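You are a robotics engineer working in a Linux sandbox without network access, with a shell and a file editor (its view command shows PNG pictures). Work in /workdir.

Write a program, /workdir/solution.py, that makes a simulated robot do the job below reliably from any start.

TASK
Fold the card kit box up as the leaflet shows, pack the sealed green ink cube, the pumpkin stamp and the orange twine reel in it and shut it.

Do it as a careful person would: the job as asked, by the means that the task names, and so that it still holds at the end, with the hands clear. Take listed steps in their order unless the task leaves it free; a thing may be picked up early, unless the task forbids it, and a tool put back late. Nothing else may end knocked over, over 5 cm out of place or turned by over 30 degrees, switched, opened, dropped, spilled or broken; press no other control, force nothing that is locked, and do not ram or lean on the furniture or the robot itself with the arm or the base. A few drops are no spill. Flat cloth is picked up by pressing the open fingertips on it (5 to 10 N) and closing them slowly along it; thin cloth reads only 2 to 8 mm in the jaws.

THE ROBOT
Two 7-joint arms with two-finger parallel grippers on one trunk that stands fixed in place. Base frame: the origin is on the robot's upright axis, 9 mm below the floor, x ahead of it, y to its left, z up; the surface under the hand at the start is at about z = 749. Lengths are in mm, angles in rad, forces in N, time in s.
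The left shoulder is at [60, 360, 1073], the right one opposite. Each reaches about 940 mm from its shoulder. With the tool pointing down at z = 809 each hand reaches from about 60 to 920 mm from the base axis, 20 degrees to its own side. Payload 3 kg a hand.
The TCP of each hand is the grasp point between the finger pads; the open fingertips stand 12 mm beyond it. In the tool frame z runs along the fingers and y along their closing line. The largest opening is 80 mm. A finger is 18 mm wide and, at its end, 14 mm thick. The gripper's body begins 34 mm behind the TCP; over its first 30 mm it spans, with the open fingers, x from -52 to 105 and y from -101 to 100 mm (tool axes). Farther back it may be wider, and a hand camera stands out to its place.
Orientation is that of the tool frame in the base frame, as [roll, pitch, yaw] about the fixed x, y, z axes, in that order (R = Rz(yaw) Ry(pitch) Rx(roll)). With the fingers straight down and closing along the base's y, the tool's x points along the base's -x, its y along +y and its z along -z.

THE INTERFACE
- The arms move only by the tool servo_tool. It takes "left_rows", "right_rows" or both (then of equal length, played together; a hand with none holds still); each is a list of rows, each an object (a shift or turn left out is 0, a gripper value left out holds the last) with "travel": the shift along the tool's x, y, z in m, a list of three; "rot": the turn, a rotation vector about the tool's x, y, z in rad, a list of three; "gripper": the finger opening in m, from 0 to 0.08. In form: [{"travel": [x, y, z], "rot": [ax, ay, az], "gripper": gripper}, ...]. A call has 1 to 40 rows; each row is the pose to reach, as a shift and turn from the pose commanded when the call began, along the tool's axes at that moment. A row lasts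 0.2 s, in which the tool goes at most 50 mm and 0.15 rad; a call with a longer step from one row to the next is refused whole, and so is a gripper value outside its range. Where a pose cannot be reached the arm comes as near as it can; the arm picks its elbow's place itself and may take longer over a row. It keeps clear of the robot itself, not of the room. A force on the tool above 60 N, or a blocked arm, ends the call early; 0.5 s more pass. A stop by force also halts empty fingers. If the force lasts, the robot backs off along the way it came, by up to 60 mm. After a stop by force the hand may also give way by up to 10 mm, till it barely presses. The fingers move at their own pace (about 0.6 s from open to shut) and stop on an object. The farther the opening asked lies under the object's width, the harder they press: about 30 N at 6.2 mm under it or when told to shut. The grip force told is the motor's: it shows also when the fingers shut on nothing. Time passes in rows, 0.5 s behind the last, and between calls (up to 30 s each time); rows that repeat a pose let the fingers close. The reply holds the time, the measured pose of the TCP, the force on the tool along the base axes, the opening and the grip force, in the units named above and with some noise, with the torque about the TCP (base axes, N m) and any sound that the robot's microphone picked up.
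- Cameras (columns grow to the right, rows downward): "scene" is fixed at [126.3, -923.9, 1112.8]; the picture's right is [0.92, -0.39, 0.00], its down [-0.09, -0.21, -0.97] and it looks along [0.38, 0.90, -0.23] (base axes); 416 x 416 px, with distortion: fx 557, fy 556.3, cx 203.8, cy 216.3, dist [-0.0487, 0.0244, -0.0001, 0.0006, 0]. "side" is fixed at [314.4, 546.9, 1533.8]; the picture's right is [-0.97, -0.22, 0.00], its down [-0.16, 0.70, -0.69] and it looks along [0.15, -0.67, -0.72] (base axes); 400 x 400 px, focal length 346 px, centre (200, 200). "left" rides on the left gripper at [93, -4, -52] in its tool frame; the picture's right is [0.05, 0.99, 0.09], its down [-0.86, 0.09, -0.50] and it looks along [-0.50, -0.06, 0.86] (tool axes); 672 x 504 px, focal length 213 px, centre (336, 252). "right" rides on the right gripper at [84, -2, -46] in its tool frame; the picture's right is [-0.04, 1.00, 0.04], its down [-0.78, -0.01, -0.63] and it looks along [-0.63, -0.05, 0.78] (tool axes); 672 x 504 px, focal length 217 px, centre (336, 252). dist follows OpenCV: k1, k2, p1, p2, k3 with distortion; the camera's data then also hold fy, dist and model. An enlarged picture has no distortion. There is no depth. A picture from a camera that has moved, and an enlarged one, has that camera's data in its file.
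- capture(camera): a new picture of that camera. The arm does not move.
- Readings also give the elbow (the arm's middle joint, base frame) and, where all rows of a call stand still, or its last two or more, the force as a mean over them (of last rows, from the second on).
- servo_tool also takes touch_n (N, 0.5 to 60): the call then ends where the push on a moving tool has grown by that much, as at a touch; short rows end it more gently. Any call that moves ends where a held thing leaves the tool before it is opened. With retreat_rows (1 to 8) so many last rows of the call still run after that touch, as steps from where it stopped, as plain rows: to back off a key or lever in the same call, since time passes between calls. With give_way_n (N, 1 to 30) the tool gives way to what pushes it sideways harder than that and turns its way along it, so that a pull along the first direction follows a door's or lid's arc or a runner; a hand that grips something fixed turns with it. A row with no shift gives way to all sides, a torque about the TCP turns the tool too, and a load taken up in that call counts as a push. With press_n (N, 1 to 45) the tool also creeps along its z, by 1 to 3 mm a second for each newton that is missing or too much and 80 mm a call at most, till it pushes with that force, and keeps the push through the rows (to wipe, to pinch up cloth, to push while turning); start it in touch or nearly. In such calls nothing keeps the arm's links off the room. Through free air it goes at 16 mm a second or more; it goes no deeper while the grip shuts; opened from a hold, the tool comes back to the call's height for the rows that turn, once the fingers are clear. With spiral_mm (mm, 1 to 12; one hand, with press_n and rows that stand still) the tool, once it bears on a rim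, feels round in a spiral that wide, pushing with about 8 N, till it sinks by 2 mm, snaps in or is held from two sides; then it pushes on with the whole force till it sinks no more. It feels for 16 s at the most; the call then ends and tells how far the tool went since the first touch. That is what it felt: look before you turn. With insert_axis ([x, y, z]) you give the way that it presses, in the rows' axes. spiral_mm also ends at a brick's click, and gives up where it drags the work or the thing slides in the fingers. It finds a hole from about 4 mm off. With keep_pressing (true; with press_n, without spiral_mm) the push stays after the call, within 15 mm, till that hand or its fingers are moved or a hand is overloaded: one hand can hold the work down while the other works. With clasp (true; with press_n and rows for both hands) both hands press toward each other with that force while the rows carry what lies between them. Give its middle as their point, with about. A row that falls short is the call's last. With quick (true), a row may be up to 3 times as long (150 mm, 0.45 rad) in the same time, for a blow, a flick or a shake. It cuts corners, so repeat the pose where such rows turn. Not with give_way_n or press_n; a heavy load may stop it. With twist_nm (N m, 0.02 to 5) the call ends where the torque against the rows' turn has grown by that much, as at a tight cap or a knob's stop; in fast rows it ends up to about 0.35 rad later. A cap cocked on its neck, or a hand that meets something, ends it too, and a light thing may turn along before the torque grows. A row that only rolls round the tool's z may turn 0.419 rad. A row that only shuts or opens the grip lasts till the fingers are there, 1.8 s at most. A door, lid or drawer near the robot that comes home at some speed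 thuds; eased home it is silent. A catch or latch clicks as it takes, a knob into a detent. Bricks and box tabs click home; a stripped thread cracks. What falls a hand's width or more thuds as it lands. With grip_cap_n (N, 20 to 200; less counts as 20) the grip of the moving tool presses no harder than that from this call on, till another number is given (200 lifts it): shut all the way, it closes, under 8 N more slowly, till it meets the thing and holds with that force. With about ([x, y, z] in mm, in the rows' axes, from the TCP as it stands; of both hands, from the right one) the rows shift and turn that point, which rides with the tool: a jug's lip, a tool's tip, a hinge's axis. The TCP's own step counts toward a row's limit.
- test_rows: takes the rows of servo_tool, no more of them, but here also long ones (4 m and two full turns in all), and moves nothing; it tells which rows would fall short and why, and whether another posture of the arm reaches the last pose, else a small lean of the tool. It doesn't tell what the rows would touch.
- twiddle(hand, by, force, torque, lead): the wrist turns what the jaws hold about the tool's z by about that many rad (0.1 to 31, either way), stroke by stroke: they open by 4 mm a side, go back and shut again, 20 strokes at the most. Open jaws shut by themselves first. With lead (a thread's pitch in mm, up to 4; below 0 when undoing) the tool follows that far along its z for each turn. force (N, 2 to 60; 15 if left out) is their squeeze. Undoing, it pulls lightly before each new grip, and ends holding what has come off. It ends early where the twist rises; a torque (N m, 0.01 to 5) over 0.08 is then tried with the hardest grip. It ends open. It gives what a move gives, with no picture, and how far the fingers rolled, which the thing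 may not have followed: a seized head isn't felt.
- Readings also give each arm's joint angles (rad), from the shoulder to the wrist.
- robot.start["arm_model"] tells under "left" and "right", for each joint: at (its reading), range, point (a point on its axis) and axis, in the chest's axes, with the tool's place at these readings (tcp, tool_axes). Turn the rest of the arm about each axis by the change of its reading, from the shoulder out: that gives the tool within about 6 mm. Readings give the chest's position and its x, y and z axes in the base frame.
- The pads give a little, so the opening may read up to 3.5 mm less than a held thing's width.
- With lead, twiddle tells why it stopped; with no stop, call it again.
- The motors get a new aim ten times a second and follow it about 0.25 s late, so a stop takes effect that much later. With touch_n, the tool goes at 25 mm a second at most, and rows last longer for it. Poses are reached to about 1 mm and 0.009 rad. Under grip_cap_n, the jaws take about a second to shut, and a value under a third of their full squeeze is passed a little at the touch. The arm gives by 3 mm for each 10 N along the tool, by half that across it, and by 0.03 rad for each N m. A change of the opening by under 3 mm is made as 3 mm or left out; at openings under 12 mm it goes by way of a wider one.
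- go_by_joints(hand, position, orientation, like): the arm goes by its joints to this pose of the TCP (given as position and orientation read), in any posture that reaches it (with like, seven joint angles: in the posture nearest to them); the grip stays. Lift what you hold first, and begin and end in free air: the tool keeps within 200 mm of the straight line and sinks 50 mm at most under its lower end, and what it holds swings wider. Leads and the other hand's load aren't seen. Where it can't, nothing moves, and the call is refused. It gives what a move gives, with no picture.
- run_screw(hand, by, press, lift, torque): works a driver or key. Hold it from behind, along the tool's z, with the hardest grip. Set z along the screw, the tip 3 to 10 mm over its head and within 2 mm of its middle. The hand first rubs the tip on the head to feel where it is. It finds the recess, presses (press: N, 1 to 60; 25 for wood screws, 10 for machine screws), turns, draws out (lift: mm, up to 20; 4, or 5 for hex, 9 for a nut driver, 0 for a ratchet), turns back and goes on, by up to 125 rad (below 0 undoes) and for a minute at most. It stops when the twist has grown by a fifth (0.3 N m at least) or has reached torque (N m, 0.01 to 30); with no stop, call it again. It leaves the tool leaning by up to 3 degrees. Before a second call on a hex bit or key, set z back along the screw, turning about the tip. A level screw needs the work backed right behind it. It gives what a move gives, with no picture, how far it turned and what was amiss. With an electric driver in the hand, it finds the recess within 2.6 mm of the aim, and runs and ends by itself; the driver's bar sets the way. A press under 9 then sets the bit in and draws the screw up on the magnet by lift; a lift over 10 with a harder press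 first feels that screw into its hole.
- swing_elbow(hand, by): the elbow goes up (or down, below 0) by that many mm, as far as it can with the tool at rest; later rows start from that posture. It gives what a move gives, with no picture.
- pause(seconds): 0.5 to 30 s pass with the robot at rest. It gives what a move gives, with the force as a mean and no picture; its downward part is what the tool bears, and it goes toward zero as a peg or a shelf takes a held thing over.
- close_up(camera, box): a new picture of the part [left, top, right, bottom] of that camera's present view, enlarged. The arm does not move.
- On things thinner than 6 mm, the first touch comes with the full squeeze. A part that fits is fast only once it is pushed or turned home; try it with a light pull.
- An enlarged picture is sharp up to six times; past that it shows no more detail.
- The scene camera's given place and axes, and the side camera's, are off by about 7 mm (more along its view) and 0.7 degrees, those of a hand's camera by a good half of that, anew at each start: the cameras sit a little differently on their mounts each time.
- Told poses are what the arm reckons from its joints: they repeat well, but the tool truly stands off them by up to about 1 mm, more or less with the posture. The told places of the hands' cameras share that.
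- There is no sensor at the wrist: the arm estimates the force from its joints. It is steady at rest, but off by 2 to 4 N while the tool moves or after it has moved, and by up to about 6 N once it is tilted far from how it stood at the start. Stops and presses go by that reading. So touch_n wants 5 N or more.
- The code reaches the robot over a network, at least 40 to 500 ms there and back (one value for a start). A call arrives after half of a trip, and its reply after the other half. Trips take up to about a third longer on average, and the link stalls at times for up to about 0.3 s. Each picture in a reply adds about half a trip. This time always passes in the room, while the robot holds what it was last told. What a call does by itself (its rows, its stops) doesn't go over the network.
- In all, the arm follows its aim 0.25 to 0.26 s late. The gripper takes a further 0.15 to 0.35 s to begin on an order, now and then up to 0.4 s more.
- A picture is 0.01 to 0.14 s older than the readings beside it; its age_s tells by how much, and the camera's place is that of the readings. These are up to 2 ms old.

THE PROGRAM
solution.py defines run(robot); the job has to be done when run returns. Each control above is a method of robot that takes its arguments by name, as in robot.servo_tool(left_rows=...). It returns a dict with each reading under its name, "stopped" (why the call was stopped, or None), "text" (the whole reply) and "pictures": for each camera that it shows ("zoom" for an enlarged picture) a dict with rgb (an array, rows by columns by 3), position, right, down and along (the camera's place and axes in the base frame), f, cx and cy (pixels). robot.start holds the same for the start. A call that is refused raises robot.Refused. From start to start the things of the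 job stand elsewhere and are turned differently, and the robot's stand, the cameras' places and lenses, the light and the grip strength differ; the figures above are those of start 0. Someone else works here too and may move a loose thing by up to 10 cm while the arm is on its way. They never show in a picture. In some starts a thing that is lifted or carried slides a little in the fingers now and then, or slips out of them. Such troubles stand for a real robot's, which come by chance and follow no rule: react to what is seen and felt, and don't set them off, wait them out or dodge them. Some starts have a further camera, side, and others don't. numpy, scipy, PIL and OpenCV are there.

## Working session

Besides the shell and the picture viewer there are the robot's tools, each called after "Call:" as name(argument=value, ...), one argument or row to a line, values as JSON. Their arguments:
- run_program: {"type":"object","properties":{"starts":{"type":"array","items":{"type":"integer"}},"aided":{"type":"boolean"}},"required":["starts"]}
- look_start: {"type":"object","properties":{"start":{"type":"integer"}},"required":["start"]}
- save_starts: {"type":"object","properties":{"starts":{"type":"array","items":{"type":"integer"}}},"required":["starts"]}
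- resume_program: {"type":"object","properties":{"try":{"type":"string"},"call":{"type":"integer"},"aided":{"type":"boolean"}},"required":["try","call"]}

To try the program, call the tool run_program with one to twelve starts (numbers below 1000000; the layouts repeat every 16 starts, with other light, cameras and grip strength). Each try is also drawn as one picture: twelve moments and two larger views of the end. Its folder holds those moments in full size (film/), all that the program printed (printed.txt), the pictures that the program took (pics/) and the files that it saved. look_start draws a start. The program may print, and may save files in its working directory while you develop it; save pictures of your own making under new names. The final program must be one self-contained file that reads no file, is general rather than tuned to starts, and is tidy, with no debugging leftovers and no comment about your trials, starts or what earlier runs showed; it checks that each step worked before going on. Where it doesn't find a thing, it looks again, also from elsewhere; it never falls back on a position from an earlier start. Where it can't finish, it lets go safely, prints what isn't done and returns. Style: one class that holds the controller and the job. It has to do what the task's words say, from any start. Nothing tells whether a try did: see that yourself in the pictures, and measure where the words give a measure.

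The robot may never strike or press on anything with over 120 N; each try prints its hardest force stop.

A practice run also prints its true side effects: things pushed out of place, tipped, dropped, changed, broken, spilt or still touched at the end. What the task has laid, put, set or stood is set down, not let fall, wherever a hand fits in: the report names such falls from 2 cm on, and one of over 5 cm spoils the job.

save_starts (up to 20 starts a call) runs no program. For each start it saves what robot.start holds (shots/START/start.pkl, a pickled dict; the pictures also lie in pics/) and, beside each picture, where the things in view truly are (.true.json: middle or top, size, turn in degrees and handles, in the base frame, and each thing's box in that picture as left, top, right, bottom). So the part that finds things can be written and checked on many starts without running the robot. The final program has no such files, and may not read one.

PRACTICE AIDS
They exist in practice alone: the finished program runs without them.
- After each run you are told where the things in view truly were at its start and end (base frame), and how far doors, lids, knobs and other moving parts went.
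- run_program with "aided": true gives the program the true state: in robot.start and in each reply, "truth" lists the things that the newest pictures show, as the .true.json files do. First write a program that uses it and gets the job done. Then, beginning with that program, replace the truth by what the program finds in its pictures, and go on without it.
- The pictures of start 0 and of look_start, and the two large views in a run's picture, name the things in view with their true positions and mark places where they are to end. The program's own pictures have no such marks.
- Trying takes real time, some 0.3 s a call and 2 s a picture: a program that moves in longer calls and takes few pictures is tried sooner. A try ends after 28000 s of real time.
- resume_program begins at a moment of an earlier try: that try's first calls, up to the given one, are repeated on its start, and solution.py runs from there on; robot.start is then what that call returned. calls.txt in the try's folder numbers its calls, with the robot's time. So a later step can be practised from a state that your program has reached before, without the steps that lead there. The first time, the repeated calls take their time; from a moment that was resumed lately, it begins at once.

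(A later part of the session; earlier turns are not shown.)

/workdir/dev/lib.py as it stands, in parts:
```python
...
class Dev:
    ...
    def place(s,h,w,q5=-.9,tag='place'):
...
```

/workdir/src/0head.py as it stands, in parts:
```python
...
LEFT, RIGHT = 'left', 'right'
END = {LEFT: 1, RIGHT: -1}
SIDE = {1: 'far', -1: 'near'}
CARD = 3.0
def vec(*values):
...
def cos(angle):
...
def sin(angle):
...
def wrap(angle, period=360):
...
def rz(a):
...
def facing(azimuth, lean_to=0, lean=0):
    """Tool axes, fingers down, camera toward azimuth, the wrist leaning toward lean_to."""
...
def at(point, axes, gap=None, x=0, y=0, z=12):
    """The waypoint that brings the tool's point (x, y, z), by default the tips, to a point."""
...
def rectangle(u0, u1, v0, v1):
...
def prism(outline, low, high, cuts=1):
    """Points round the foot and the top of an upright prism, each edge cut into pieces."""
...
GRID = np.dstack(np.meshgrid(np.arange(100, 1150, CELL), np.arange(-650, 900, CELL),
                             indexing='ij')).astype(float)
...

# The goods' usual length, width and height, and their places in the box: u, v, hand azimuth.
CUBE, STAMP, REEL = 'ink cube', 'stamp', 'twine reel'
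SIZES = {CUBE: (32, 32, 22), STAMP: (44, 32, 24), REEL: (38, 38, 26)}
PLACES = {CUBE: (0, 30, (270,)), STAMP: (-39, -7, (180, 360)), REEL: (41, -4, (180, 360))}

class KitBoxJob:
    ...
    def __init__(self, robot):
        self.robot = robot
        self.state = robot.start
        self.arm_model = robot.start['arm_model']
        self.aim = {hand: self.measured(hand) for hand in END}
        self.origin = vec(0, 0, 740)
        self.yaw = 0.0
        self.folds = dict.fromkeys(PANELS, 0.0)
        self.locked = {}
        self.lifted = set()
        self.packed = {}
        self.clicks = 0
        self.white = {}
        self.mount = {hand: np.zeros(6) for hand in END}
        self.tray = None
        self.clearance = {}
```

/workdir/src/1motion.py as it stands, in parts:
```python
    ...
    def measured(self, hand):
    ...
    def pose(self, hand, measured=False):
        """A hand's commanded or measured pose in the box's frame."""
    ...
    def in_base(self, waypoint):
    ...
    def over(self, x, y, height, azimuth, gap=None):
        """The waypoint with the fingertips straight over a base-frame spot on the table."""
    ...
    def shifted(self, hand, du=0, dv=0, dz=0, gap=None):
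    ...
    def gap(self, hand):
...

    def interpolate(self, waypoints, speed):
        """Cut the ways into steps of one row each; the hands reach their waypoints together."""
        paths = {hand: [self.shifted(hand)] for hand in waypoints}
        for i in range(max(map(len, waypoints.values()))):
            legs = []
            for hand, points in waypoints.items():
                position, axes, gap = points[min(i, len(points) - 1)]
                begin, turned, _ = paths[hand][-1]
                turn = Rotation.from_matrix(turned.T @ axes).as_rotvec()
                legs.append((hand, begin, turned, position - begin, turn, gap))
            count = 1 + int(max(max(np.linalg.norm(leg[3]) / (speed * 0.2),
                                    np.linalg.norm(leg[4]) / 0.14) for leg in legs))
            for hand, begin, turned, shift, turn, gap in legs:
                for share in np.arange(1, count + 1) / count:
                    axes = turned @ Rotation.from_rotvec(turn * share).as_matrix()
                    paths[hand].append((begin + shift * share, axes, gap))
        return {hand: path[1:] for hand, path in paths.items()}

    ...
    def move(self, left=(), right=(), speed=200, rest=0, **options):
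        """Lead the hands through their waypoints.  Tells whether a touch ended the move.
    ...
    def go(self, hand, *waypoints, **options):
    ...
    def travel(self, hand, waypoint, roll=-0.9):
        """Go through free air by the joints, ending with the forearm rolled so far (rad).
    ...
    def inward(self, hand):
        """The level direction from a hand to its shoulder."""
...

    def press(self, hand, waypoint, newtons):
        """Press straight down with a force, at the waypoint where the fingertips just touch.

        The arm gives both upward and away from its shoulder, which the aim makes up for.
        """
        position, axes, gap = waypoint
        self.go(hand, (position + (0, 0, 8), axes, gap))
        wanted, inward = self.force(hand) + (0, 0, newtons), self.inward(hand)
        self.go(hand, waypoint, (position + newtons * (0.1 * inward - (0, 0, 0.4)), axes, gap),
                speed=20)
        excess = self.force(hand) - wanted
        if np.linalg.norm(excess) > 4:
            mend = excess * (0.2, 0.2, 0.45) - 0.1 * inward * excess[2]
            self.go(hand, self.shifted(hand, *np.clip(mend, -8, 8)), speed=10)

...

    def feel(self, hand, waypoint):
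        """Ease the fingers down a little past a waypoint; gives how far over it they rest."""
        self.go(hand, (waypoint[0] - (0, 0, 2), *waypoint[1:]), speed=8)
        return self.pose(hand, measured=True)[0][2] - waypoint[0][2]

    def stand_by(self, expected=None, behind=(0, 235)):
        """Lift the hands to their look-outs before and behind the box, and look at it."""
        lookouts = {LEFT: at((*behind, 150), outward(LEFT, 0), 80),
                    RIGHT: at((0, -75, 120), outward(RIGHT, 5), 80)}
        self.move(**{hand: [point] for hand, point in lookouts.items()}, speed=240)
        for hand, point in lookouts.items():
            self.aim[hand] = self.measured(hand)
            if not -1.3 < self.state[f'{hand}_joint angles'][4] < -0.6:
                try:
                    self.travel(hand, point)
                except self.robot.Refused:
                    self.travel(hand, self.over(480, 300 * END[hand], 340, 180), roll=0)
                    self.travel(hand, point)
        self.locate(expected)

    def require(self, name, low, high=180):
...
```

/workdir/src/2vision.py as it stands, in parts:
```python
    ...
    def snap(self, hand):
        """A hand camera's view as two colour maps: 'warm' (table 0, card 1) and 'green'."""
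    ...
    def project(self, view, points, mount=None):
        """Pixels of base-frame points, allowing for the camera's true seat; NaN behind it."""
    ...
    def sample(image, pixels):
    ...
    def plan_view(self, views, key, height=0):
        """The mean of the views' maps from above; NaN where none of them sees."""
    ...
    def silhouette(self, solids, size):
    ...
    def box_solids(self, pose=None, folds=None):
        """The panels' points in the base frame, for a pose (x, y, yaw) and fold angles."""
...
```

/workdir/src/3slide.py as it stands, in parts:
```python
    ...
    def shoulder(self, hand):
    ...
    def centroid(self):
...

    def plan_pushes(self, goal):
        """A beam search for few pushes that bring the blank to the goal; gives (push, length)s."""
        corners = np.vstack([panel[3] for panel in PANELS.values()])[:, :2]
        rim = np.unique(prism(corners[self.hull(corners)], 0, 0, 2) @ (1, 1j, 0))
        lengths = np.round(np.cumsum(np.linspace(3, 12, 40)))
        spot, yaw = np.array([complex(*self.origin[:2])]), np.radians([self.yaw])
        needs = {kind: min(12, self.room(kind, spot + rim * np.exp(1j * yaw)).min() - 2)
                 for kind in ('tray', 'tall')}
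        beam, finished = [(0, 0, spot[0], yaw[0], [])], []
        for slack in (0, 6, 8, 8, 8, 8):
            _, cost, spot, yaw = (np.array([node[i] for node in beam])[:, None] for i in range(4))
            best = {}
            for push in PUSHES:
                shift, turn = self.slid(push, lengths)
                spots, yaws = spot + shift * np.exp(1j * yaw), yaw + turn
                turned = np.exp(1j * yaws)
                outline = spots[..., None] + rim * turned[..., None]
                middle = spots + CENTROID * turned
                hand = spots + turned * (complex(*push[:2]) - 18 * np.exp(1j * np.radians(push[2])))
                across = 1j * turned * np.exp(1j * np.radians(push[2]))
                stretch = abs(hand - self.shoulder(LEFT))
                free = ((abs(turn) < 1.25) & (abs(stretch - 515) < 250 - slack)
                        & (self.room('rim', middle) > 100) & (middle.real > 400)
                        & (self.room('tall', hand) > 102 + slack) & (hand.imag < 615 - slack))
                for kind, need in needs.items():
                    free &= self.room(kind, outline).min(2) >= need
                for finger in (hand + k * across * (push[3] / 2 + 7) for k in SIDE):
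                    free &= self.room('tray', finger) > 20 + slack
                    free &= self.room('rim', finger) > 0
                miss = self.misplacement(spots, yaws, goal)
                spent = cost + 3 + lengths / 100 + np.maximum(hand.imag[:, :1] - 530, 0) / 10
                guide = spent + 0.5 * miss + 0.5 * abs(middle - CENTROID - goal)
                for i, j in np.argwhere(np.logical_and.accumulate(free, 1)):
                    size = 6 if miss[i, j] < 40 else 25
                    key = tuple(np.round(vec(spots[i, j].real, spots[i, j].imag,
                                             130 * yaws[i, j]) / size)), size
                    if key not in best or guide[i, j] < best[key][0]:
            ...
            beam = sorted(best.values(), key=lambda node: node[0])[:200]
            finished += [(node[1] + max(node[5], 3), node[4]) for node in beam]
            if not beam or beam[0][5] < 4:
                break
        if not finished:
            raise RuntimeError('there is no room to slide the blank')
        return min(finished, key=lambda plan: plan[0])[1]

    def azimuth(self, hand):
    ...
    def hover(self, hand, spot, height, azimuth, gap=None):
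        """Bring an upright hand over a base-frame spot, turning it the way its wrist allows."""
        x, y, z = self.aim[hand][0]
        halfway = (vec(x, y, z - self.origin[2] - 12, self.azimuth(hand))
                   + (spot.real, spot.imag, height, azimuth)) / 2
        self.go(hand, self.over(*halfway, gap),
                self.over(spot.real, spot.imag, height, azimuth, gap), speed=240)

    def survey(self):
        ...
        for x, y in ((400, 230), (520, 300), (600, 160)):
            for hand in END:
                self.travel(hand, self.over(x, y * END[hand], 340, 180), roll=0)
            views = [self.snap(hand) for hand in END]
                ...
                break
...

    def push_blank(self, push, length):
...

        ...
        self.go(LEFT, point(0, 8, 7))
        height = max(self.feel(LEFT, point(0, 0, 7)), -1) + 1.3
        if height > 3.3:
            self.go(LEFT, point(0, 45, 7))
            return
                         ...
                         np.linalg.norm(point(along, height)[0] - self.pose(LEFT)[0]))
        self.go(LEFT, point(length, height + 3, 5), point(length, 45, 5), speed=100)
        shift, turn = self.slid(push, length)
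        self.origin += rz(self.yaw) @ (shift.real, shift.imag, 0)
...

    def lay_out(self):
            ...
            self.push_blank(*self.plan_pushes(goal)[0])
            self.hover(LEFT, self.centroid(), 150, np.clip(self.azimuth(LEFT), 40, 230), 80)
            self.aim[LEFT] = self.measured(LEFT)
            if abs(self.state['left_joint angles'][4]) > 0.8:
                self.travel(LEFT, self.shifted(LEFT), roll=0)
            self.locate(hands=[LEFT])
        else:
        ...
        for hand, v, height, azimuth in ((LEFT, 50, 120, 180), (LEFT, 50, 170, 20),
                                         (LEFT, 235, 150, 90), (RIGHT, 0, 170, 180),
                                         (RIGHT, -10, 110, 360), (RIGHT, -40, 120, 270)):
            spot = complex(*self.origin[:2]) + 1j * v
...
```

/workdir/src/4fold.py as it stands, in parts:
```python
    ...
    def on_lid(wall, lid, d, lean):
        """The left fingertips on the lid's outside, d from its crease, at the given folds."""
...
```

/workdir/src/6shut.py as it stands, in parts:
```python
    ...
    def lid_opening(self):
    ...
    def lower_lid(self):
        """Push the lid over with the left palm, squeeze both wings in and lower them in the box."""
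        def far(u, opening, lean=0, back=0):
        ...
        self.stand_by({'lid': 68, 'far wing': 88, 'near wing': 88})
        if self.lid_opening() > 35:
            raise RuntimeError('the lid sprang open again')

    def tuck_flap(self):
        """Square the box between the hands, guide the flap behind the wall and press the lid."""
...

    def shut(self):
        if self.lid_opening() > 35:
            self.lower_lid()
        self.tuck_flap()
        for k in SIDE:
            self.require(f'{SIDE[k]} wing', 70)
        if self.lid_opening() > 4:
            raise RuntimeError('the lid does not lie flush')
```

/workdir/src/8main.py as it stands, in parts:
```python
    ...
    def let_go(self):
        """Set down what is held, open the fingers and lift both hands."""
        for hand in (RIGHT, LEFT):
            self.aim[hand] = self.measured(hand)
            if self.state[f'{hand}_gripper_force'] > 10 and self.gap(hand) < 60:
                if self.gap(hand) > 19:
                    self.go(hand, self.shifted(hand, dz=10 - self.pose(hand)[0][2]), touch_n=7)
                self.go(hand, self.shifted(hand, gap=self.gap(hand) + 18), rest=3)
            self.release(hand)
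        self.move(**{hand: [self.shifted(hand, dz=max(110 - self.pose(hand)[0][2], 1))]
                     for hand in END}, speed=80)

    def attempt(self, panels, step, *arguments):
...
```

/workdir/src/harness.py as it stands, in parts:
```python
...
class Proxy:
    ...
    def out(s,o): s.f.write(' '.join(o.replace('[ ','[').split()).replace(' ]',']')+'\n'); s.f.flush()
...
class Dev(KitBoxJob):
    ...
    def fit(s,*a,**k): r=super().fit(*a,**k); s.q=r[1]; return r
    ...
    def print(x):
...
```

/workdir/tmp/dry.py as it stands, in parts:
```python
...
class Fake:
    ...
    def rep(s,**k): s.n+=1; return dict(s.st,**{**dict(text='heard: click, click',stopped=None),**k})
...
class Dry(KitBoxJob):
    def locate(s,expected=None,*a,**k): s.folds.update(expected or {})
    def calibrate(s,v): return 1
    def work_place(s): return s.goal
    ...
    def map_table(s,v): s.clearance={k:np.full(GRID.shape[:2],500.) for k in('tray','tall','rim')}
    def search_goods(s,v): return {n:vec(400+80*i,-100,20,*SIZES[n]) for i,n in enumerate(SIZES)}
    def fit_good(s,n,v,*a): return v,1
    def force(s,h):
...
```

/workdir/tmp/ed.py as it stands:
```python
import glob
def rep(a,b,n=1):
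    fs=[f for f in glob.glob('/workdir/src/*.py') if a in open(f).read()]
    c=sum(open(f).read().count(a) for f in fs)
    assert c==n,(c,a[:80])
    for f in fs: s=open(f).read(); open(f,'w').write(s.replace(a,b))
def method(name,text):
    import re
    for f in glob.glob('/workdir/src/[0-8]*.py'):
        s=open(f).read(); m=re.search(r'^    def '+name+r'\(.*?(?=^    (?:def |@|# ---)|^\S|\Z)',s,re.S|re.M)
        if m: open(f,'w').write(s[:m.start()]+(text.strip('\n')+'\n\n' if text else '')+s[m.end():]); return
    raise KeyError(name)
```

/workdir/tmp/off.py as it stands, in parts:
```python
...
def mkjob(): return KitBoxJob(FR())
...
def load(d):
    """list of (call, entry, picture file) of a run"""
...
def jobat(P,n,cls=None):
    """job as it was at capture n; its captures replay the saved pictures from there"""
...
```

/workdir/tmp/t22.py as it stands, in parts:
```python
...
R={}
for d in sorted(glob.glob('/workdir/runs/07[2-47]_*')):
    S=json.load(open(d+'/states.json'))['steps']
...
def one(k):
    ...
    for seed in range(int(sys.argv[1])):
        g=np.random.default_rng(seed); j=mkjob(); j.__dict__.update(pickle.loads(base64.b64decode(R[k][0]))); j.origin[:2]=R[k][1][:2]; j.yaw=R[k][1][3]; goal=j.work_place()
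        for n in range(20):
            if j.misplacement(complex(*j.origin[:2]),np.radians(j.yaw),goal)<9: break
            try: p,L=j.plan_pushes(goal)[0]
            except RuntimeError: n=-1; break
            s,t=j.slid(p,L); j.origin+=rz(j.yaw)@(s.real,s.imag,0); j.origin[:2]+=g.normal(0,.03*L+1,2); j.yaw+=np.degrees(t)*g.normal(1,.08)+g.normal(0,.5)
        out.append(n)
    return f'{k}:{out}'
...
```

```bash
cd /workdir && cp -r src tmp/src_081 && cat > src/5pack.py <<'E'
    # ------------------------------------------------------------------ packing

    def goods_likeness(self, name, view):
        """How much each pixel looks like the named one of the goods; NaN where card confuses."""
        if name == CUBE:
            return np.clip(view['green'], 0, 1)
        box = self.silhouette([self.project(view, solid) for solid in self.box_solids()],
                              view['warm'].shape)
        return np.where(cv2.dilate(box, np.ones((9, 9))), np.float32('nan'),
                        np.clip((view['warm'] - 0.45) / 0.45, 0, 1))

    @staticmethod
    def vivid(name, view):
        """Where a view shows a thing's green or orange, which stand out even from the card."""
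        return np.float32(view['green'] > 0.5 if name == CUBE else view['warm'] > 2.15)

    def good_solid(self, name, values):
        """A thing's points for its x, y, yaw, length, width, height and the height of its foot."""
        x, y, yaw, length, width, height, foot = values
        unit = BLOCK if name != REEL else DRUM if height < width else DRUM[:, (0, 2, 1)]
        middle = x, y, self.origin[2] + foot + height / 2
        return unit * (length, width, height) @ rz(yaw).T + middle

    def fit_good(self, name, starts, spread, views):
        """The best fit of a thing to the views, from any of the starts, and its quality."""
        def draw(values, view):
            return [self.project(view, self.good_solid(name, values))]

        images = [self.goods_likeness(name, view) for view in views]
        return max((self.fit(draw, start, spread, views, images, (10, 8, 6, 4, 3, 3))
                    for start in starts), key=lambda result: result[1])

    def fit_any_face(self, name, spot, views):
        """Fit a thing upright or, if that fits badly, lying on another face."""
        foot = 4 * (self.room('tray', np.array(complex(*spot))) == 0)
        values, quality = None, -1
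        for face in FACES[name]:
            if quality < 0.85:
                starts = [vec(*spot, yaw, *face, foot) for yaw in range(0, 180, 30)]
                other = self.fit_good(name, starts, (10, 10, 40, 2, 2, 2, 0.5), views)
                if other[1] > quality + 0.04:
                    values, quality = other
        return values, quality

    def search_goods(self, views):
        """The goods that lie outside the box, by name, each with the values for good_solid."""
        warm = np.nan_to_num(self.plan_view(views, 'warm', 25))
        colours = {CUBE: 2, STAMP: 1 + (warm > 2), REEL: 1 + (warm > 1.05)}
        likely = ((self.clearance['tall'] > 12) * (self.clearance['rim'] > 12)
                  * np.maximum(1 - self.clearance['tray'] / 300, 0.7))
        found = {}
        for name in [name for name in colours if name not in self.packed]:
            for view in views:
                view['goods'] = self.goods_likeness(name, view)
            goods = np.nan_to_num(self.plan_view(views, 'goods', 25))
            score = cv2.GaussianBlur(goods * colours[name], (0, 0), 1.8)
            score *= likely * (cv2.blur(goods, (17, 17)) < 0.65)
            while name not in found and score.max() > 0.55:
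                spot = GRID[np.unravel_index(score.argmax(), score.shape)]
                score *= np.linalg.norm(GRID - spot, axis=2) > 32
                values, quality = self.fit_any_face(name, spot, views)
                if quality > 0.5:
                    found[name] = values
                    likely = likely * (np.linalg.norm(GRID - values[:2], axis=2) > 32)
        return found

    def look_round(self, spot, height, azimuths):
        views = []
        for azimuth in azimuths:
            self.hover(RIGHT, spot, height, azimuth, 80)
            views.append(self.snap(RIGHT))
        return views

    def find_goods(self, name):
        """Look over the tray, then round it; look closely at a thing that may have tumbled."""
        tray, box = complex(*self.tray[:2]), complex(*self.origin[:2])
        for spot, height in ((tray, 165), (box - 110j, 190), (tray + 90, 260)):
            goods = self.search_goods(self.look_round(spot, height, (270, 180)))
            if name in goods and name in self.tried:
                spot = complex(*goods[name][:2])
                goods.update({other: values for other, values in
                              self.search_goods(self.look_round(spot, 90, (180, 270, 350))).items()
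                              if other == name})
            if name in goods:
                return goods
        raise RuntimeError(f'the {name} was not found')

    def search_box(self, name):
        """The spot u + iv in the box where a thing's own colour shows, or None."""
        view = self.snap(RIGHT)
        u, v = np.meshgrid(np.arange(-60, 61, 2), np.arange(-52, 51, 2))
        level = self.origin + np.dstack([u, v, np.full(u.shape, 24)]) @ rz(self.yaw).T
        spots = (u + 1j * v)[self.sample(self.vivid(name, view), self.project(view, level)) > 0.5]
        for other in self.packed.values():
            spots = spots[abs(spots - other) > 24]
        return spots.mean() if len(spots) > 25 else None

    def choose_grip(self, name, goods):
        """The hand's turn against a thing and the width to grip, with room for the fingers."""
        x, y, yaw, length, width, height, _ = goods[name]
        centre = x, y, self.origin[2]
        solid = self.good_solid(name, goods[name]) - centre
        walls = prism(rectangle(-79, 79, -69, 69), 0, 45, 30) @ rz(self.yaw).T + self.origin
        things = np.vstack([walls] + [self.good_solid(other, values)
                                      for other, values in goods.items() if other != name]) - centre
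        fingers = 23 + np.clip(0.7 * (things[:, 2] - 25), 0, 13)
        grips = []
        for turn in range(0, 360, 15):
            azimuth = 260 + wrap(yaw + turn - 260)
            span = np.ptp(solid @ rz(azimuth)[:, 1])
            along, across, _ = abs(things @ rz(azimuth)).T
            room = min(np.maximum(along - 10, across - span / 2 - fingers).min(), 3)
            body = complex(x, y) + np.exp(1j * np.radians(azimuth)) * np.array([105, 100j, -100j])
            askew = turn % 90 > 0 and (name != REEL or height > width)
            if 135 < azimuth < 375:
                grips.append((4 * room + min(self.room('tall', body).min(), 25) - span - 8 * askew
                              - abs(azimuth - 240) / 30, turn, span))
        return max(grips)[1:]

    def pick(self, name):
        """Grip one of the goods; gives its span, and its values counted from the fingertips."""
        goods = self.find_goods(name)
        self.tried.add(name)
        turn, span = self.choose_grip(name, goods)
        values = goods[name]
        self.hover(RIGHT, complex(*values[:2]), 55, 260 + wrap(values[2] + turn - 260), 80)
        values, quality = self.fit_good(name, [values], (4, 4, 6, 0.1, 0.1, 0.1, 0.1),
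                                        [self.snap(RIGHT)])
        if quality < 0.4:
            raise RuntimeError(f'the {name} is no longer where it was seen')
        x, y, azimuth = values[0], values[1], values[2] + turn
        tips = prism(rectangle(-9, 9, -span / 2 - 23, span / 2 + 23), 0, 0) @ rz(azimuth).T
        off_rim = (abs((tips + (x, y, 0) - self.tray) @ rz(self.tray[2]))[:, :2] - (54, 116)).max(1)
        height = 8 if off_rim.max() < -11 or off_rim.min() > 11 else 13.5
        self.go(RIGHT, self.over(x, y, 50, azimuth, min(span + 18, 80)), rest=2)
        self.go(RIGHT, self.over(x, y, height, azimuth), speed=25, touch_n=7)
        if self.tip_height() > height + 2.5:
            raise RuntimeError(f'a finger met something beside the {name}')
        self.go(RIGHT, self.shifted(RIGHT, gap=0), rest=3, grip_cap_n=22)
        if not 15 < self.gap(RIGHT) < span + 7:
            raise RuntimeError(f'the {name} is not between the fingers')
        return span, vec(0, 0, -90 * round(turn / 90), *values[3:6], values[6] - self.tip_height())

    def tip_height(self):
        return self.pose(RIGHT)[0][2] - 12

    def in_hand(self, held, slide=0):
        """The values for good_solid of a held thing that has slid down so far."""
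        return held + (*self.aim[RIGHT][0][:2], self.azimuth(RIGHT), 0, 0, 0,
                       self.tip_height() - slide)

    def bring(self, name, u, v, height, azimuth):
        """Raise or lower the fingertips to a height and take what they hold over a spot."""
        x, y, _ = self.origin + rz(self.yaw) @ (u, v, 0)
        self.go(RIGHT, self.shifted(RIGHT, dz=height - self.tip_height()), speed=100)
        if self.gap(RIGHT) > 15:
            self.hover(RIGHT, complex(x, y), height, azimuth + self.yaw)
        if self.gap(RIGHT) <= 15:
            raise RuntimeError(f'the {name} slipped out of the fingers')

    def free_place(self, name):
        """A thing's own place in the box or, if another lies too near it, the roomiest one."""
        def room(place):
            u, v, azimuths = place
            jaws = complex(u, v) + np.exp(1j * np.radians(azimuths[0] + 90)) * vec(-20, 0, 20)
            return min([38] + [abs(jaws - other).min() for other in self.packed.values()])

        u, v, azimuths = max([PLACES[name], *PLACES.values()], key=room)
        return u, v, min(azimuths, key=lambda azimuth: abs(azimuth - self.azimuth(RIGHT)))

    def cross_wall(self, name, held, u, v, azimuth):
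        """See how low a held thing hangs, and take it just over the front wall to its place."""
        self.bring(name, u, -125, 47 - held[6], azimuth)
        seen, quality = self.fit_good(name, [self.in_hand(held, slide) for slide in (0, 5, 10, 15)],
                                      (2, 2, 5, 0.1, 0.1, 0.1, 4), [self.snap(RIGHT)])
        slid = quality < 0.6 or seen[6] < self.in_hand(held, 3.5)[6]
        for _ in range(3):
            self.bring(name, u, v, 51 + (held[5] if slid else -held[6]), azimuth)
            self.locate()
            if np.linalg.norm(self.pose(RIGHT)[0][:2] - (u, v)) < 6:
                return
            slid = True
        raise RuntimeError('the box does not stay in its place')

    def set_down(self, name, held, span, u, v, azimuth):
        """Stand a thing on the floor, and slide the open fingers down it in case it clings."""
        def point(height):
            return at((u, v, CARD + height), facing(azimuth))

        self.go(RIGHT, point(held[5] + 8), speed=80)
        landed = self.go(RIGHT, point(-held[6] - 8), speed=20, touch_n=7)
        if not landed or self.gap(RIGHT) <= 15:
            raise RuntimeError(f'the {name} was not set on the floor of the box')
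        self.go(RIGHT, self.shifted(RIGHT, gap=min(self.gap(RIGHT) + 3, span) + 12), rest=3)
        for _ in range(3):
            self.go(RIGHT, point(1), speed=20)
            self.go(RIGHT, point(70), speed=100)
            view = self.snap(RIGHT)
            outline = self.project(view, self.good_solid(name, self.in_hand(held)))
            between = self.silhouette([outline], view['warm'].shape) > 0
            if self.vivid(name, view)[between].mean() < 0.12:
                return
        raise RuntimeError(f'the {name} clings to a finger')

    def pack(self, name):
        """Put one of the goods in the box, unless it has slipped into it on an earlier go."""
        spot = self.search_box(name) if name in self.tried else None
        if spot is None and name not in self.packed:
            span, held = self.pick(name)
            u, v, azimuth = self.free_place(name)
            self.cross_wall(name, held, u, v, azimuth)
            self.set_down(name, held, span, u, v, azimuth)
            spot = complex(u, v)
        self.packed.setdefault(name, spot)
        self.stand_by()

E
cat > tmp/e.py <<'E'
from ed import *
rep("self.lifted = set()","self.tried = set()")
rep("""# The goods' usual length, width and height, and their places in the box: u, v, hand azimuth.
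""","""# The goods' shapes, their usual length, width and height on each face that they can lie on,
# and their places in the box: u, v and the hand's azimuths.
""")
rep("""SIZES = {CUBE: (32, 32, 22), STAMP: (44, 32, 24), REEL: (38, 38, 26)}
""","""BLOCK = prism(rectangle(-1, 1, -1, 1), -1, 1, 4) / 2
DRUM = prism([(cos(a), sin(a)) for a in range(0, 360, 20)], -1, 1) / 2
FACES = {CUBE: ((33, 33, 22), (33, 22, 33)), STAMP: ((44, 32, 24), (44, 24, 32), (32, 24, 44)),
         REEL: ((38, 38, 26), (38, 26, 38))}
""")
rep("""{x-np.r_[t[0]['centre'][:2],t[0]['yaw'],t[0]['size'][:2],t[0]['foot_top_z'][1]-s.origin[2]] if t else x}\"""","""{x} {t[0]['centre'] if t else ''}\"""")
rep("    def steps(s):","""    def fit_good(s,n,st,sp,v):
        r=super().fit_good(n,st,sp,v)
        if len(v)==1: s.robot.out(f'~ fit q{r[1]:.2f} {r[0]-st[0]}')
        return r
    def steps(s):""")
E
cd tmp && python3 e.py && sed -i "s/\*SIZES\[n\]) for i,n in enumerate(SIZES)/*FACES[n][0],4) for i,n in enumerate(FACES)/; s/def fit_good(s,n,v,\*a): return v,1/def fit_good(s,n,v,*a): return v[0],1/" dry.py && cat > t27.py <<'E'
from off import *
from multiprocessing import Pool
def one(d):
    P=load(d); ns=[n for n in P if P[n][0]['tag'].startswith('find_goods')]; out=d[-12:]; 
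    for a,b in list(zip(ns[::2],ns[1::2]))[:4]:
        j=jobat(P,a); v=[j.snap(RIGHT),jobat(P,b).snap(RIGHT)]; Q={}; f=j.fit_any_face
        def g(n,*a): r=f(n,*a); Q.setdefault(n,[]).append(r[1]); return r
        j.fit_any_face=g; t=time.process_time(); G=j.search_goods(v); t=time.process_time()-t
        out+=' |'+'T%.0f'%t*(t>3)
        for n in Q:
            x=G.get(n); out+=' '+','.join('%d'%(q*100) for q in Q[n])+('-' if x is None else str(x[:6].astype(int)) if x[5]>min(x[3:5]) or x[6]<2 else '')
    return out
with Pool(4) as p: print('\n'.join(p.map(one,sorted(glob.glob('/workdir/runs/07[78]_*')+glob.glob('/workdir/runs/081_*')))))
E
python3 t27.py
```

```text
/077_start25 | 95 100 100 | 98 100 | 100
/077_start27 | 98 97 100 | 98 100 | 100
/077_start28 | 100 100 100 | 100 100 | 100
/077_start29 | 100 98 100 | 100 100 | 100
/077_start30 | 93 100 100 | 98 100 | 100
/077_start31 | 100 97 93 | 100 93 | 91
078_start100 | 100 100 100 | 100 100 | 100
078_start102 | 98 100 100 | 98 100 | 100
078_start104 | 92 100 100 | 89[558 271 -16  32  32  21] 100 100 | 38- 100 27,50,47,25,50,35,27,40,2,0,26- | 22,57[838 245 102  44  32  25] 14,47,45,35,33,55[1102  377  148   37   25   38]
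078_start106 | 96 100 100 | 100 100 | 100
/078_start96 | 97 100 100 | 100 100 | 100
/078_start97 | 98 97 100 | 100 100 | 100
/078_start98 | 98 100 100 | 100 100 | 100 100 | 100
081_start101 | 100 98 100 | 97 100 | 98 100 | 100
081_start103 | 100 97 97 | 100[584  54 116  32  21  32] 98 97 | 100[584  52 115  32  20  32] 100 98 | 100[586  49 109  32  21  32] 97 98
081_start104
081_start105 | 97 100 100 | 100 100 | 100
081_start107
081_start108 | 98 100 100 | 100 100 | 100
081_start109 | 100 98 100 | 100 100 | 100
081_start110 | 96 100 100 | 100 100 | 100
081_start111 | 100 100 100 | 100 100 | 100
/081_start99 | 98 98 100 | 100 100 | 100
```

```bash
cd /workdir && cat > tmp/e.py <<'E'
from ed import *
rep("""                if quality > 0.5:
                    found[name]""","""                if quality > 0.68:
                    found[name]""")
rep('''    def plan_pushes(self, goal):
        """A beam search for few pushes that bring the blank to the goal; gives (push, length)s."""
''','''    def search_pushes(self, goal, caution):
        """A beam search for ways to the goal; gives their miss, cost and (push, length)s."""
''')
rep("""        needs = {kind: min(12, self.room(kind, spot + rim * np.exp(1j * yaw)).min() - 2)
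                 for kind in ('tray', 'tall')}
""","""        outline = spot + rim * np.exp(1j * yaw)
        needs = {kind: min(4 + 8 * caution, self.room(kind, outline).min() - 2)
                 for kind in ('tray', 'tall')}
""")
rep("for slack in (0, 6, 8, 8, 8, 8):","for slack in caution * vec(5, 11, 13, 13, 13, 13, 13) - 5:")
rep("abs(stretch - 515) < 250 - slack","abs(stretch - 533) < 230 - slack")
rep("""            finished += [(node[1] + max(node[5], 3), node[4]) for node in beam]
""","""            finished += [(node[5], node[1], node[4]) for node in beam]
""")
rep("""        if not finished:
            raise RuntimeError('there is no room to slide the blank')
        return min(finished, key=lambda plan: plan[0])[1]
""",'''        return finished

    def plan_pushes(self, goal):
        """Few pushes that bring the blank to the goal, with wide margins where there is room."""
        plans = []
        for caution in (1, 0.5, 0):
            plans += [(cost + max(miss, 3) + 25 * (miss > 7) - 10 * caution, miss, pushes)
                      for miss, cost, pushes in self.search_pushes(goal, caution)]
            if any(miss <= 7 and len(pushes) < 6 for _, miss, pushes in plans):
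                break
        if not plans:
            raise RuntimeError('there is no room to slide the blank')
        return min(plans)[2]
''')
rep("""            for hand in END:
                self.travel(hand, self.over(x, y * END[hand], 340, 180), roll=0)""","""            for hand in sorted(END, key=lambda hand: END[hand] * self.aim[hand][0][1]):
                self.travel(hand, self.over(x, y * END[hand], 340, 180), roll=0)""")
rep("""(RIGHT, 0, 170, 180),
                                         (RIGHT, -10, 110, 360), (RIGHT, -40, 120, 270)):""","""(RIGHT, -30, 170, 180),
                                         (RIGHT, -40, 110, 360), (RIGHT, -50, 120, 270)):""")
rep("""        height = max(self.feel(LEFT, point(0, 0, 7)), -1) + 1.3""","""        height = max(self.feel(LEFT, point(0, 0, 7), speed=6), -1) + 1.3""")
rep("def feel(self, hand, waypoint):","def feel(self, hand, waypoint, speed=8):")
rep("*waypoint[1:]), speed=8)","*waypoint[1:]), speed=speed)")
rep("""        self.move(**{hand: [self.shifted(hand, dz=max(110 - self.pose(hand)[0][2], 1))]
                     for hand in END}, speed=80)
""","""        for hand in (RIGHT, LEFT):
            cramp = max(340 - abs(complex(*self.aim[hand][0][:2]) - self.shoulder(hand)), 0)
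            lift = vec(0, 0, max(110 - self.pose(hand)[0][2], 1)) - cramp * self.inward(hand)
            self.go(hand, self.shifted(hand, *lift), speed=80)
""")
method('shut','''
    def shut(self):
        """Bring the wings in, ease the lid nearly down, tuck the flap and check the result."""
        if self.lid_opening() > 48 or min(self.folds['far wing'], self.folds['near wing']) < 70:
            self.lower_lid()
        for lid in (68, 72):
            if self.lid_opening() > 30:
                self.go(LEFT, self.on_lid(90, 25, 58, 25), self.on_lid(90, 38, 58, 25))
                self.go(LEFT, self.on_lid(90, 55, 58, 25), self.on_lid(90, lid, 58, 25), speed=20,
                        rest=10)
                self.go(LEFT, self.on_lid(90, 50, 58, 25), speed=8)
                self.stand_by({'lid': 66})
        self.tuck_flap()
        for k in SIDE:
            self.require(f'{SIDE[k]} wing', 70)
        if self.lid_opening() > 4:
            raise RuntimeError('the lid does not lie flush')
''')
rep("""        if self.lid_opening() > 35:
            raise RuntimeError('the lid sprang open again')""","""        if self.lid_opening() > 48:
            raise RuntimeError('the lid sprang open again')""")
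E
cd tmp && python3 e.py && python3 - <<'E'
s=open('t22.py').read()
a=s.index("for d in sorted"); b=s.index("def one")
s=s[:a]+'''for d in sorted(glob.glob('/workdir/runs/07[78]_*')+glob.glob('/workdir/runs/081_*')):
    P=json.load(open(d+'/states.json'))['pics']; e=[P[k] for k in sorted(P,key=int) if P[k]['tag'].startswith('locate')][0]
    R[int(d.split('start')[1])%16]=(e['job'],)
'''+s[b:]
s=s.replace("j.origin[:2]=R[k][1][:2]; j.yaw=R[k][1][3]; ","").replace("Pool(2)","Pool(4)").replace("out.append(n)","out.append(n); T=time.process_time()")
open('t22.py','w').write(s)
E
nproc; time timeout 570 python3 t22.py 3
```

```text
2
0:[6, 5, 6] 1:[4, 4, 3] 2:[5, 4, 5] 3:[5, 4, 5] 4:[7, 7, 7] 5:[3, 4, 4] 6:[7, 6, 5] 7:[4, 3, 4] 8:[-1, -1, 8] 9:[8, 8, 9] 10:[3, 3, 3] 11:[10, 10, 8] 12:[6, 4, 5] 13:[5, 4, 4] 14:[6, 6, 7] 15:[6, 6, 6]
real	5m4.742s
user	9m8.947s
sys	0m2.801s
```

```bash
cd /workdir/tmp && sed -e "s/            s,t=j.slid(p,L);/            print(k,j.origin[:2].round(),round(j.yaw),goal,p[:2],p[4],L,len(pl),round(time.process_time()));s,t=j.slid(p,L);/; s/try: p,L=j.plan_pushes(goal)\[0\]/try: pl=j.plan_pushes(goal); p,L=pl[0]/; s/n=-1; break/n=-1; print(j.origin,j.yaw,j.room('rim',np.array(j.centroid())),j.centroid()); break/" t22.py > t28.py && python3 t28.py 1 8 11 | sort -s -k1,1
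```

```text
11 [460. 304.] 37 (470+316j) (-118, 0) 68 6.0 6 8
11 [464. 307.] 38 (470+316j) (-117, 35) 0 127.0 5 16
11 [563. 386.] 39 (470+316j) (117, -42) -112 144.0 4 24
11 [458. 336.] 11 (470+316j) (0, 263.5) -35 35.0 5 30
11 [456. 303.] 8 (470+316j) (0, -157.5) -37 40.0 4 37
11 [448. 339.] 4 (470+316j) (0, -157.5) -37 10.0 5 44
11 [446. 350.] 3 (470+316j) (-105.3, 181) -134 96.0 5 51
11 [483. 346.] -16 (470+316j) (-117, 35) 0 63.0 3 53
11 [542. 328.] -16 (470+316j) (105.3, 181) 134 119.0 2 56
11 [500. 333.] 9 (470+316j) (117, -42) -112 40.0 1 58
8 [489. 222.] 147 (500+170j) (0, 263.5) -35 119.0 7 7
8 [567. 303.] 135 (500+170j) (-105.3, 181) -134 200.0 6 14
8 [536. 367.] 89 (500+170j) (117, -42) -112 288.0 7 21
8:[-1] 11:[10]
[420.67 172.04 732.7 ] 33.83841925996562 164.0 (394.5006874954825+211.07979330149612j)
```

```bash
cd /workdir && cat > tmp/e.py <<'E'
from ed import *
rep("abs(stretch - 533) < 230 - slack","abs(stretch - 520) < 243 - slack")
rep("""                        & (self.room('rim', middle) > 100) & (middle.real > 400)
""","""                        & (self.room('rim', middle) > inside) & (middle.real > ahead)
""")
rep("""        beam, finished = [(0, 0""","""        ahead = min(410, self.centroid().real - 3)
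        inside = min(100, self.room('rim', self.centroid()) - 5)
        beam, finished = [(0, 0""")
rep("self.room('tray', np.array(complex(*spot)))","self.room('tray', complex(*spot))")
rep("""        for hand in (RIGHT, LEFT):
            cramp = max(340 - abs(complex(*self.aim[hand][0][:2]) - self.shoulder(hand)), 0)
            lift = vec(0, 0, max(110 - self.pose(hand)[0][2], 1)) - cramp * self.inward(hand)
            self.go(hand, self.shifted(hand, *lift), speed=80)
""","""        lifts = {hand: self.shifted(hand, dz=max(110 - self.pose(hand)[0][2], 1)) for hand in END}
        self.move(**{hand: [self.uncramped(hand, lifts[hand])] for hand in END}, speed=80)
""")
rep("    def press(self, hand",'''    def uncramped(self, hand, waypoint):
        """A raised waypoint, moved outward if it lies nearer the shoulder than the arm folds."""
        way = (self.in_base(waypoint)[0] - self.arm_model[hand]['point'][0]) * (1, 1, 0)
        shift = rz(-self.yaw) @ way * max(305 / np.linalg.norm(way) - 1, 0)
        return (waypoint[0] + shift, *waypoint[1:])

    def press(self, hand''')
rep("""        halfway = (vec(x, y, z - self.origin[2] - 12, self.azimuth(hand))
                   + (spot.real, spot.imag, height, azimuth)) / 2
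        self.go(hand, self.over(*halfway, gap),
                self.over(spot.real, spot.imag, height, azimuth, gap), speed=240)
""","""        stations = np.linspace((x, y, z - self.origin[2] - 12, self.azimuth(hand)),
                               (spot.real, spot.imag, height, azimuth), 3)
        self.go(hand, *(self.uncramped(hand, self.over(*station, gap)) for station in stations[1:]),
                speed=240)
""")
rep("self.go(LEFT, point(0, 45, 7))","self.go(LEFT, point(0, 10, 7), self.uncramped(LEFT, point(0, 45, 7)))")
rep("""        self.go(LEFT, point(length, height + 3, 5), point(length, 45, 5), speed=100)
""","""        self.go(LEFT, point(length, height + 3, 5), point(length, 9, 5),
                self.uncramped(LEFT, point(length, 45, 5)), speed=100)
""")
rep("""            self.hover(LEFT, self.centroid(), 150, np.clip(self.azimuth(LEFT), 40, 230), 80)
            self.aim[LEFT] = self.measured(LEFT)
            if abs(self.state['left_joint angles'][4]) > 0.8:
                self.travel(LEFT, self.shifted(LEFT), roll=0)
""","""            if abs(self.state['left_joint angles'][4]) > 1.5:
                self.go(LEFT, self.shifted(LEFT, dz=100))
                self.travel(LEFT, self.shifted(LEFT), roll=0)
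            self.hover(LEFT, self.centroid(), 150, np.clip(self.azimuth(LEFT), 40, 230), 80)
            self.aim[LEFT] = self.measured(LEFT)
            if abs(self.state['left_joint angles'][4]) > 0.8:
                self.travel(LEFT, self.shifted(LEFT), roll=0)
""")
E
cd tmp && python3 e.py && sed -i 's/Pool(4)/Pool(2)/' t22.py && time timeout 570 python3 t22.py 6 8 9 11 14; python3 - <<'E'
from off import *
j=mkjob(); print(np.round(j.arm_model['left']['range'],2).tolist())
P=load('/workdir/runs/081_start104')
for n in (23,32,41):
    if n in P: print(n,P[n][0]['state']['left_joint angles'],P[n][0]['state']['left_position'])
E
sed -n '/^40 /,/^48 /p' ../runs/081_start104/log.txt | grep -v '^~' | cut -c1-80
```

```text
8:[10, 10, 10, 9, 10, 9] 9:[8, 8, 9, 8, 8, 8] 11:[6, 5, 5, 6, 6, 6] 14:[6, 6, 6, 6, 6, 7]
[[-2.86, 2.86], [-1.73, 1.73], [-2.86, 2.86], [0.1, 3.04], [-2.86, 2.86], [-0.58, 3.12], [-3.65, 2.08]]
32 [-0.077, 0.115, 0.318, 2.45, -0.073, 0.583, -0.529] [529.2, 242.1, 894.9]
41 [-0.728, 0.003, 0.665, 2.601, 0.005, 0.538, -1.965] [497.9, 387.1, 894.1]
40 hover:716 l[ 1.6 47.4 161.4] F[-2 0 2] g79.7 w0.0 |
42 hover:716 l[-121.9 180.3 61.2] F[0 1 2] g29.4 w-0.7 |
43 push_blank:763 l[-121.3 180.3 20.1] F[-1 3 1] g29.4 w-1.5 |
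44 feel:318 l[-121.3 180.8 12.3] F[4 -5 26] g28.8 w-1.7 |
45 push_blank:768 l[-119. 180. 12.8] F[1 2 0] g29.4 w-1.7 |
46 push_blank:771 l[-41.9 199.8 14.5] F[-1 2 1] g29.4 w-1.8 |
47 push_blank:774 l[-48. 201.1 56.9] F[-1 1 2] g29.4 w-2.0 |
48 hover:716 l[-51.5 104.4 115.9] F[-2 1 -1] g80.0 w-2.8 |
real	4m24.750s
user	8m4.450s
sys	0m3.370s
```

```bash
cd /workdir && cat > tmp/e.py <<'E'
from ed import *
rep("""            if abs(self.state['left_joint angles'][4]) > 1.5:
                self.go(LEFT, self.shifted(LEFT, dz=100))
                self.travel(LEFT, self.shifted(LEFT), roll=0)
            self.hover(LEFT, self.centroid(), 150, np.clip(self.azimuth(LEFT), 40, 230), 80)
            self.aim[LEFT] = self.measured(LEFT)
            if abs(self.state['left_joint angles'][4]) > 0.8:
                self.travel(LEFT, self.shifted(LEFT), roll=0)
""","""            spot, azimuth = self.centroid(), np.clip(self.azimuth(LEFT), 40, 230)
            if abs(self.forearm_roll(LEFT)) > 1.5:
                self.go(LEFT, self.shifted(LEFT, dz=40, gap=80))
            else:
                self.hover(LEFT, spot, 150, azimuth, 80)
            if abs(self.forearm_roll(LEFT)) > 0.8:
                self.travel(LEFT, self.over(spot.real, spot.imag, 150, azimuth), roll=0)
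""")
rep("self.state[f'{hand}_joint angles'][4] < -0.6","self.forearm_roll(hand) < -0.6")
rep("""    def interpolate(self""","""    def forearm_roll(self, hand):
        return self.state[f'{hand}_joint angles'][4]

    def interpolate(self""")
E
cd tmp && python3 e.py && python3 - <<'E'
s=open('dry.py').read()
s=s.replace("    def calibrate(s,v)","    def snap(s,h): return dict(warm=np.zeros((504,672)),green=np.zeros((504,672)),hand=h,position=s.aim[h][0]+(0,0,99),axes=s.aim[h][1],f=200,cx=300,cy=250)\n    def calibrate(s,v)")
open('dry.py','w').write(s)
E
cd .. && ./mk from=081_start103:10 fails=4 last=11
```

```text
dry 525,130: 789 s, 430 calls; lay_out:808 noik 0 left; roll_inner_wall:983 hands 3 ; release:325 hands 1 ; fold_lid_rims:1129 hands 2 ; raise_lid:1156 elbow -598 ; lower_lid:1412 arms -5 j6-j7
resume 081_start103 call 342
```

Call:
resume_program(
  try="081_start103",
  call=342,
  aided=true,
)

```text
start 103: the program ran to its end; ended at 801 s after 122 calls; force stops 0; side effects: none; picture: runs/082_start103/film.png
truly, at the start (base frame, mm): card kit box middle [606.0, 121.0, 734.0], turned 53.0 degrees; sealed green ink cube middle [575.0, -110.0, 748.0], turned -85.0 degrees; card kit box inside top [604.0, 122.0, 735.0], turned 53.0 degrees; pumpkin stamp middle [515.0, -134.0, 749.0], turned -27.0 degrees; orange twine reel middle [437.0, -148.0, 750.0], turned 137.0 degrees; kit goods tray middle [528.0, -145.0, 738.0], turned -72.0 degrees; card kit box back wall middle [536.0, 174.0, 734.0], turned to -0.0 degrees (shut 90.0, open 0.0); card kit box left front ear middle [619.0, -10.0, 734.0], turned to -0.0 degrees (shut 90.0, open 0.0); card kit box right back ear middle [594.0, 251.0, 734.0], turned to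 0.0 degrees (shut 90.0, open 0.0); card kit box right side middle [664.0, 199.0, 734.0], turned to 0.0 degrees (shut 90.0, open 0.0); card kit box lid middle [470.0, 223.0, 734.0], turned to -0.0 degrees (shut 90.0, open 0.0); card kit box right lid wing middle [520.0, 294.0, 734.0], turned to 0.0 degrees (shut 90.0, open 0.0); card kit box left side middle [548.0, 43.0, 734.0], turned to 0.0 degrees (shut 90.0, open 0.0); card kit box left back ear middle [478.0, 95.0, 734.0], turned to 0.0 degrees (shut 90.0, open 0.0); card kit box front wall middle [676.0, 69.0, 734.0], turned to -0.0 degrees (shut 90.0, open 0.0); card kit box right front ear middle [735.0, 146.0, 734.0], turned to -0.0 degrees (shut 90.0, open 0.0)
truly, at the end (base frame, mm): card kit box middle [527.0, 140.0, 734.0], turned 3.0 degrees; sealed green ink cube middle [526.0, 169.0, 746.0], turned -87.0 degrees; card kit box inside top [527.0, 142.0, 735.0], turned 3.0 degrees; pumpkin stamp middle [488.0, 131.0, 747.0], turned 3.0 degrees; orange twine reel middle [437.0, -148.0, 750.0], turned 137.0 degrees; card kit box lid flap middle [520.0, 288.0, 878.0], turned to 76.8 degrees (shut 90.0, open 0.0); card kit box wall top middle [531.0, 76.0, 775.0], turned to 81.0 degrees (shut 90.0, open 0.0); card kit box inner wall middle [531.0, 80.0, 756.0], turned to 97.8 degrees (shut 90.0, open 0.0); card kit box front wall middle [531.0, 73.0, 754.0], turned to 89.3 degrees (shut 90.0, open 0.0); card kit box left front ear middle [479.0, 74.0, 755.0], turned to 89.5 degrees (shut 90.0, open 0.0); card kit box right front ear middle [582.0, 79.0, 755.0], turned to 89.5 degrees (shut 90.0, open 0.0); card kit box lid middle [521.0, 268.0, 814.0], turned to 16.9 degrees (shut 90.0, open 0.0); card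 kit box left side middle [450.0, 136.0, 754.0], turned to 88.5 degrees (shut 90.0, open 0.0); card kit box right side middle [604.0, 144.0, 754.0], turned to 88.5 degrees (shut 90.0, open 0.0); card kit box left lid wing middle [438.0, 256.0, 822.0], turned to 45.2 degrees (shut 90.0, open 0.0); card kit box right lid wing middle [604.0, 265.0, 822.0], turned to 44.9 degrees (shut 90.0, open 0.0)
truly, parts that move: card kit box back wall turns from 90 (shut) to 0 (open) degrees: -0 at the start, -0.6 to 90.8 on the way, 42.4 at the end; card kit box left front ear turns from 90 (shut) to 0 (open) degrees: -0 at the start, -0 to 115.5 on the way, 89.5 at the end; card kit box right back ear turns from 90 (shut) to 0 (open) degrees: 0 at the start, 0 to 163.4 on the way, 87.5 at the end; card kit box right side turns from 90 (shut) to 0 (open) degrees: 0 at the start, 0 to 115.7 on the way, 88.5 at the end; card kit box lid turns from 90 (shut) to 0 (open) degrees: -0 at the start, -0.1 to 38.8 on the way, 16.9 at the end; card kit box right lid wing turns from 90 (shut) to 0 (open) degrees: 0 at the start, 0 to 90.1 on the way, 44.9 at the end; card kit box left side turns from 90 (shut) to 0 (open) degrees: 0 at the start, 0 to 116.6 on the way, 88.5 at the end; card kit box left back ear turns from 90 (shut) to 0 (open) degrees: 0 at the start, 0 to 161.2 on the way, 86.3 at the end
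pack: the ink cube slipped out of the fingers
pack: the ink cube slipped out of the fingers
pack: the ink cube is no longer where it was seen
```

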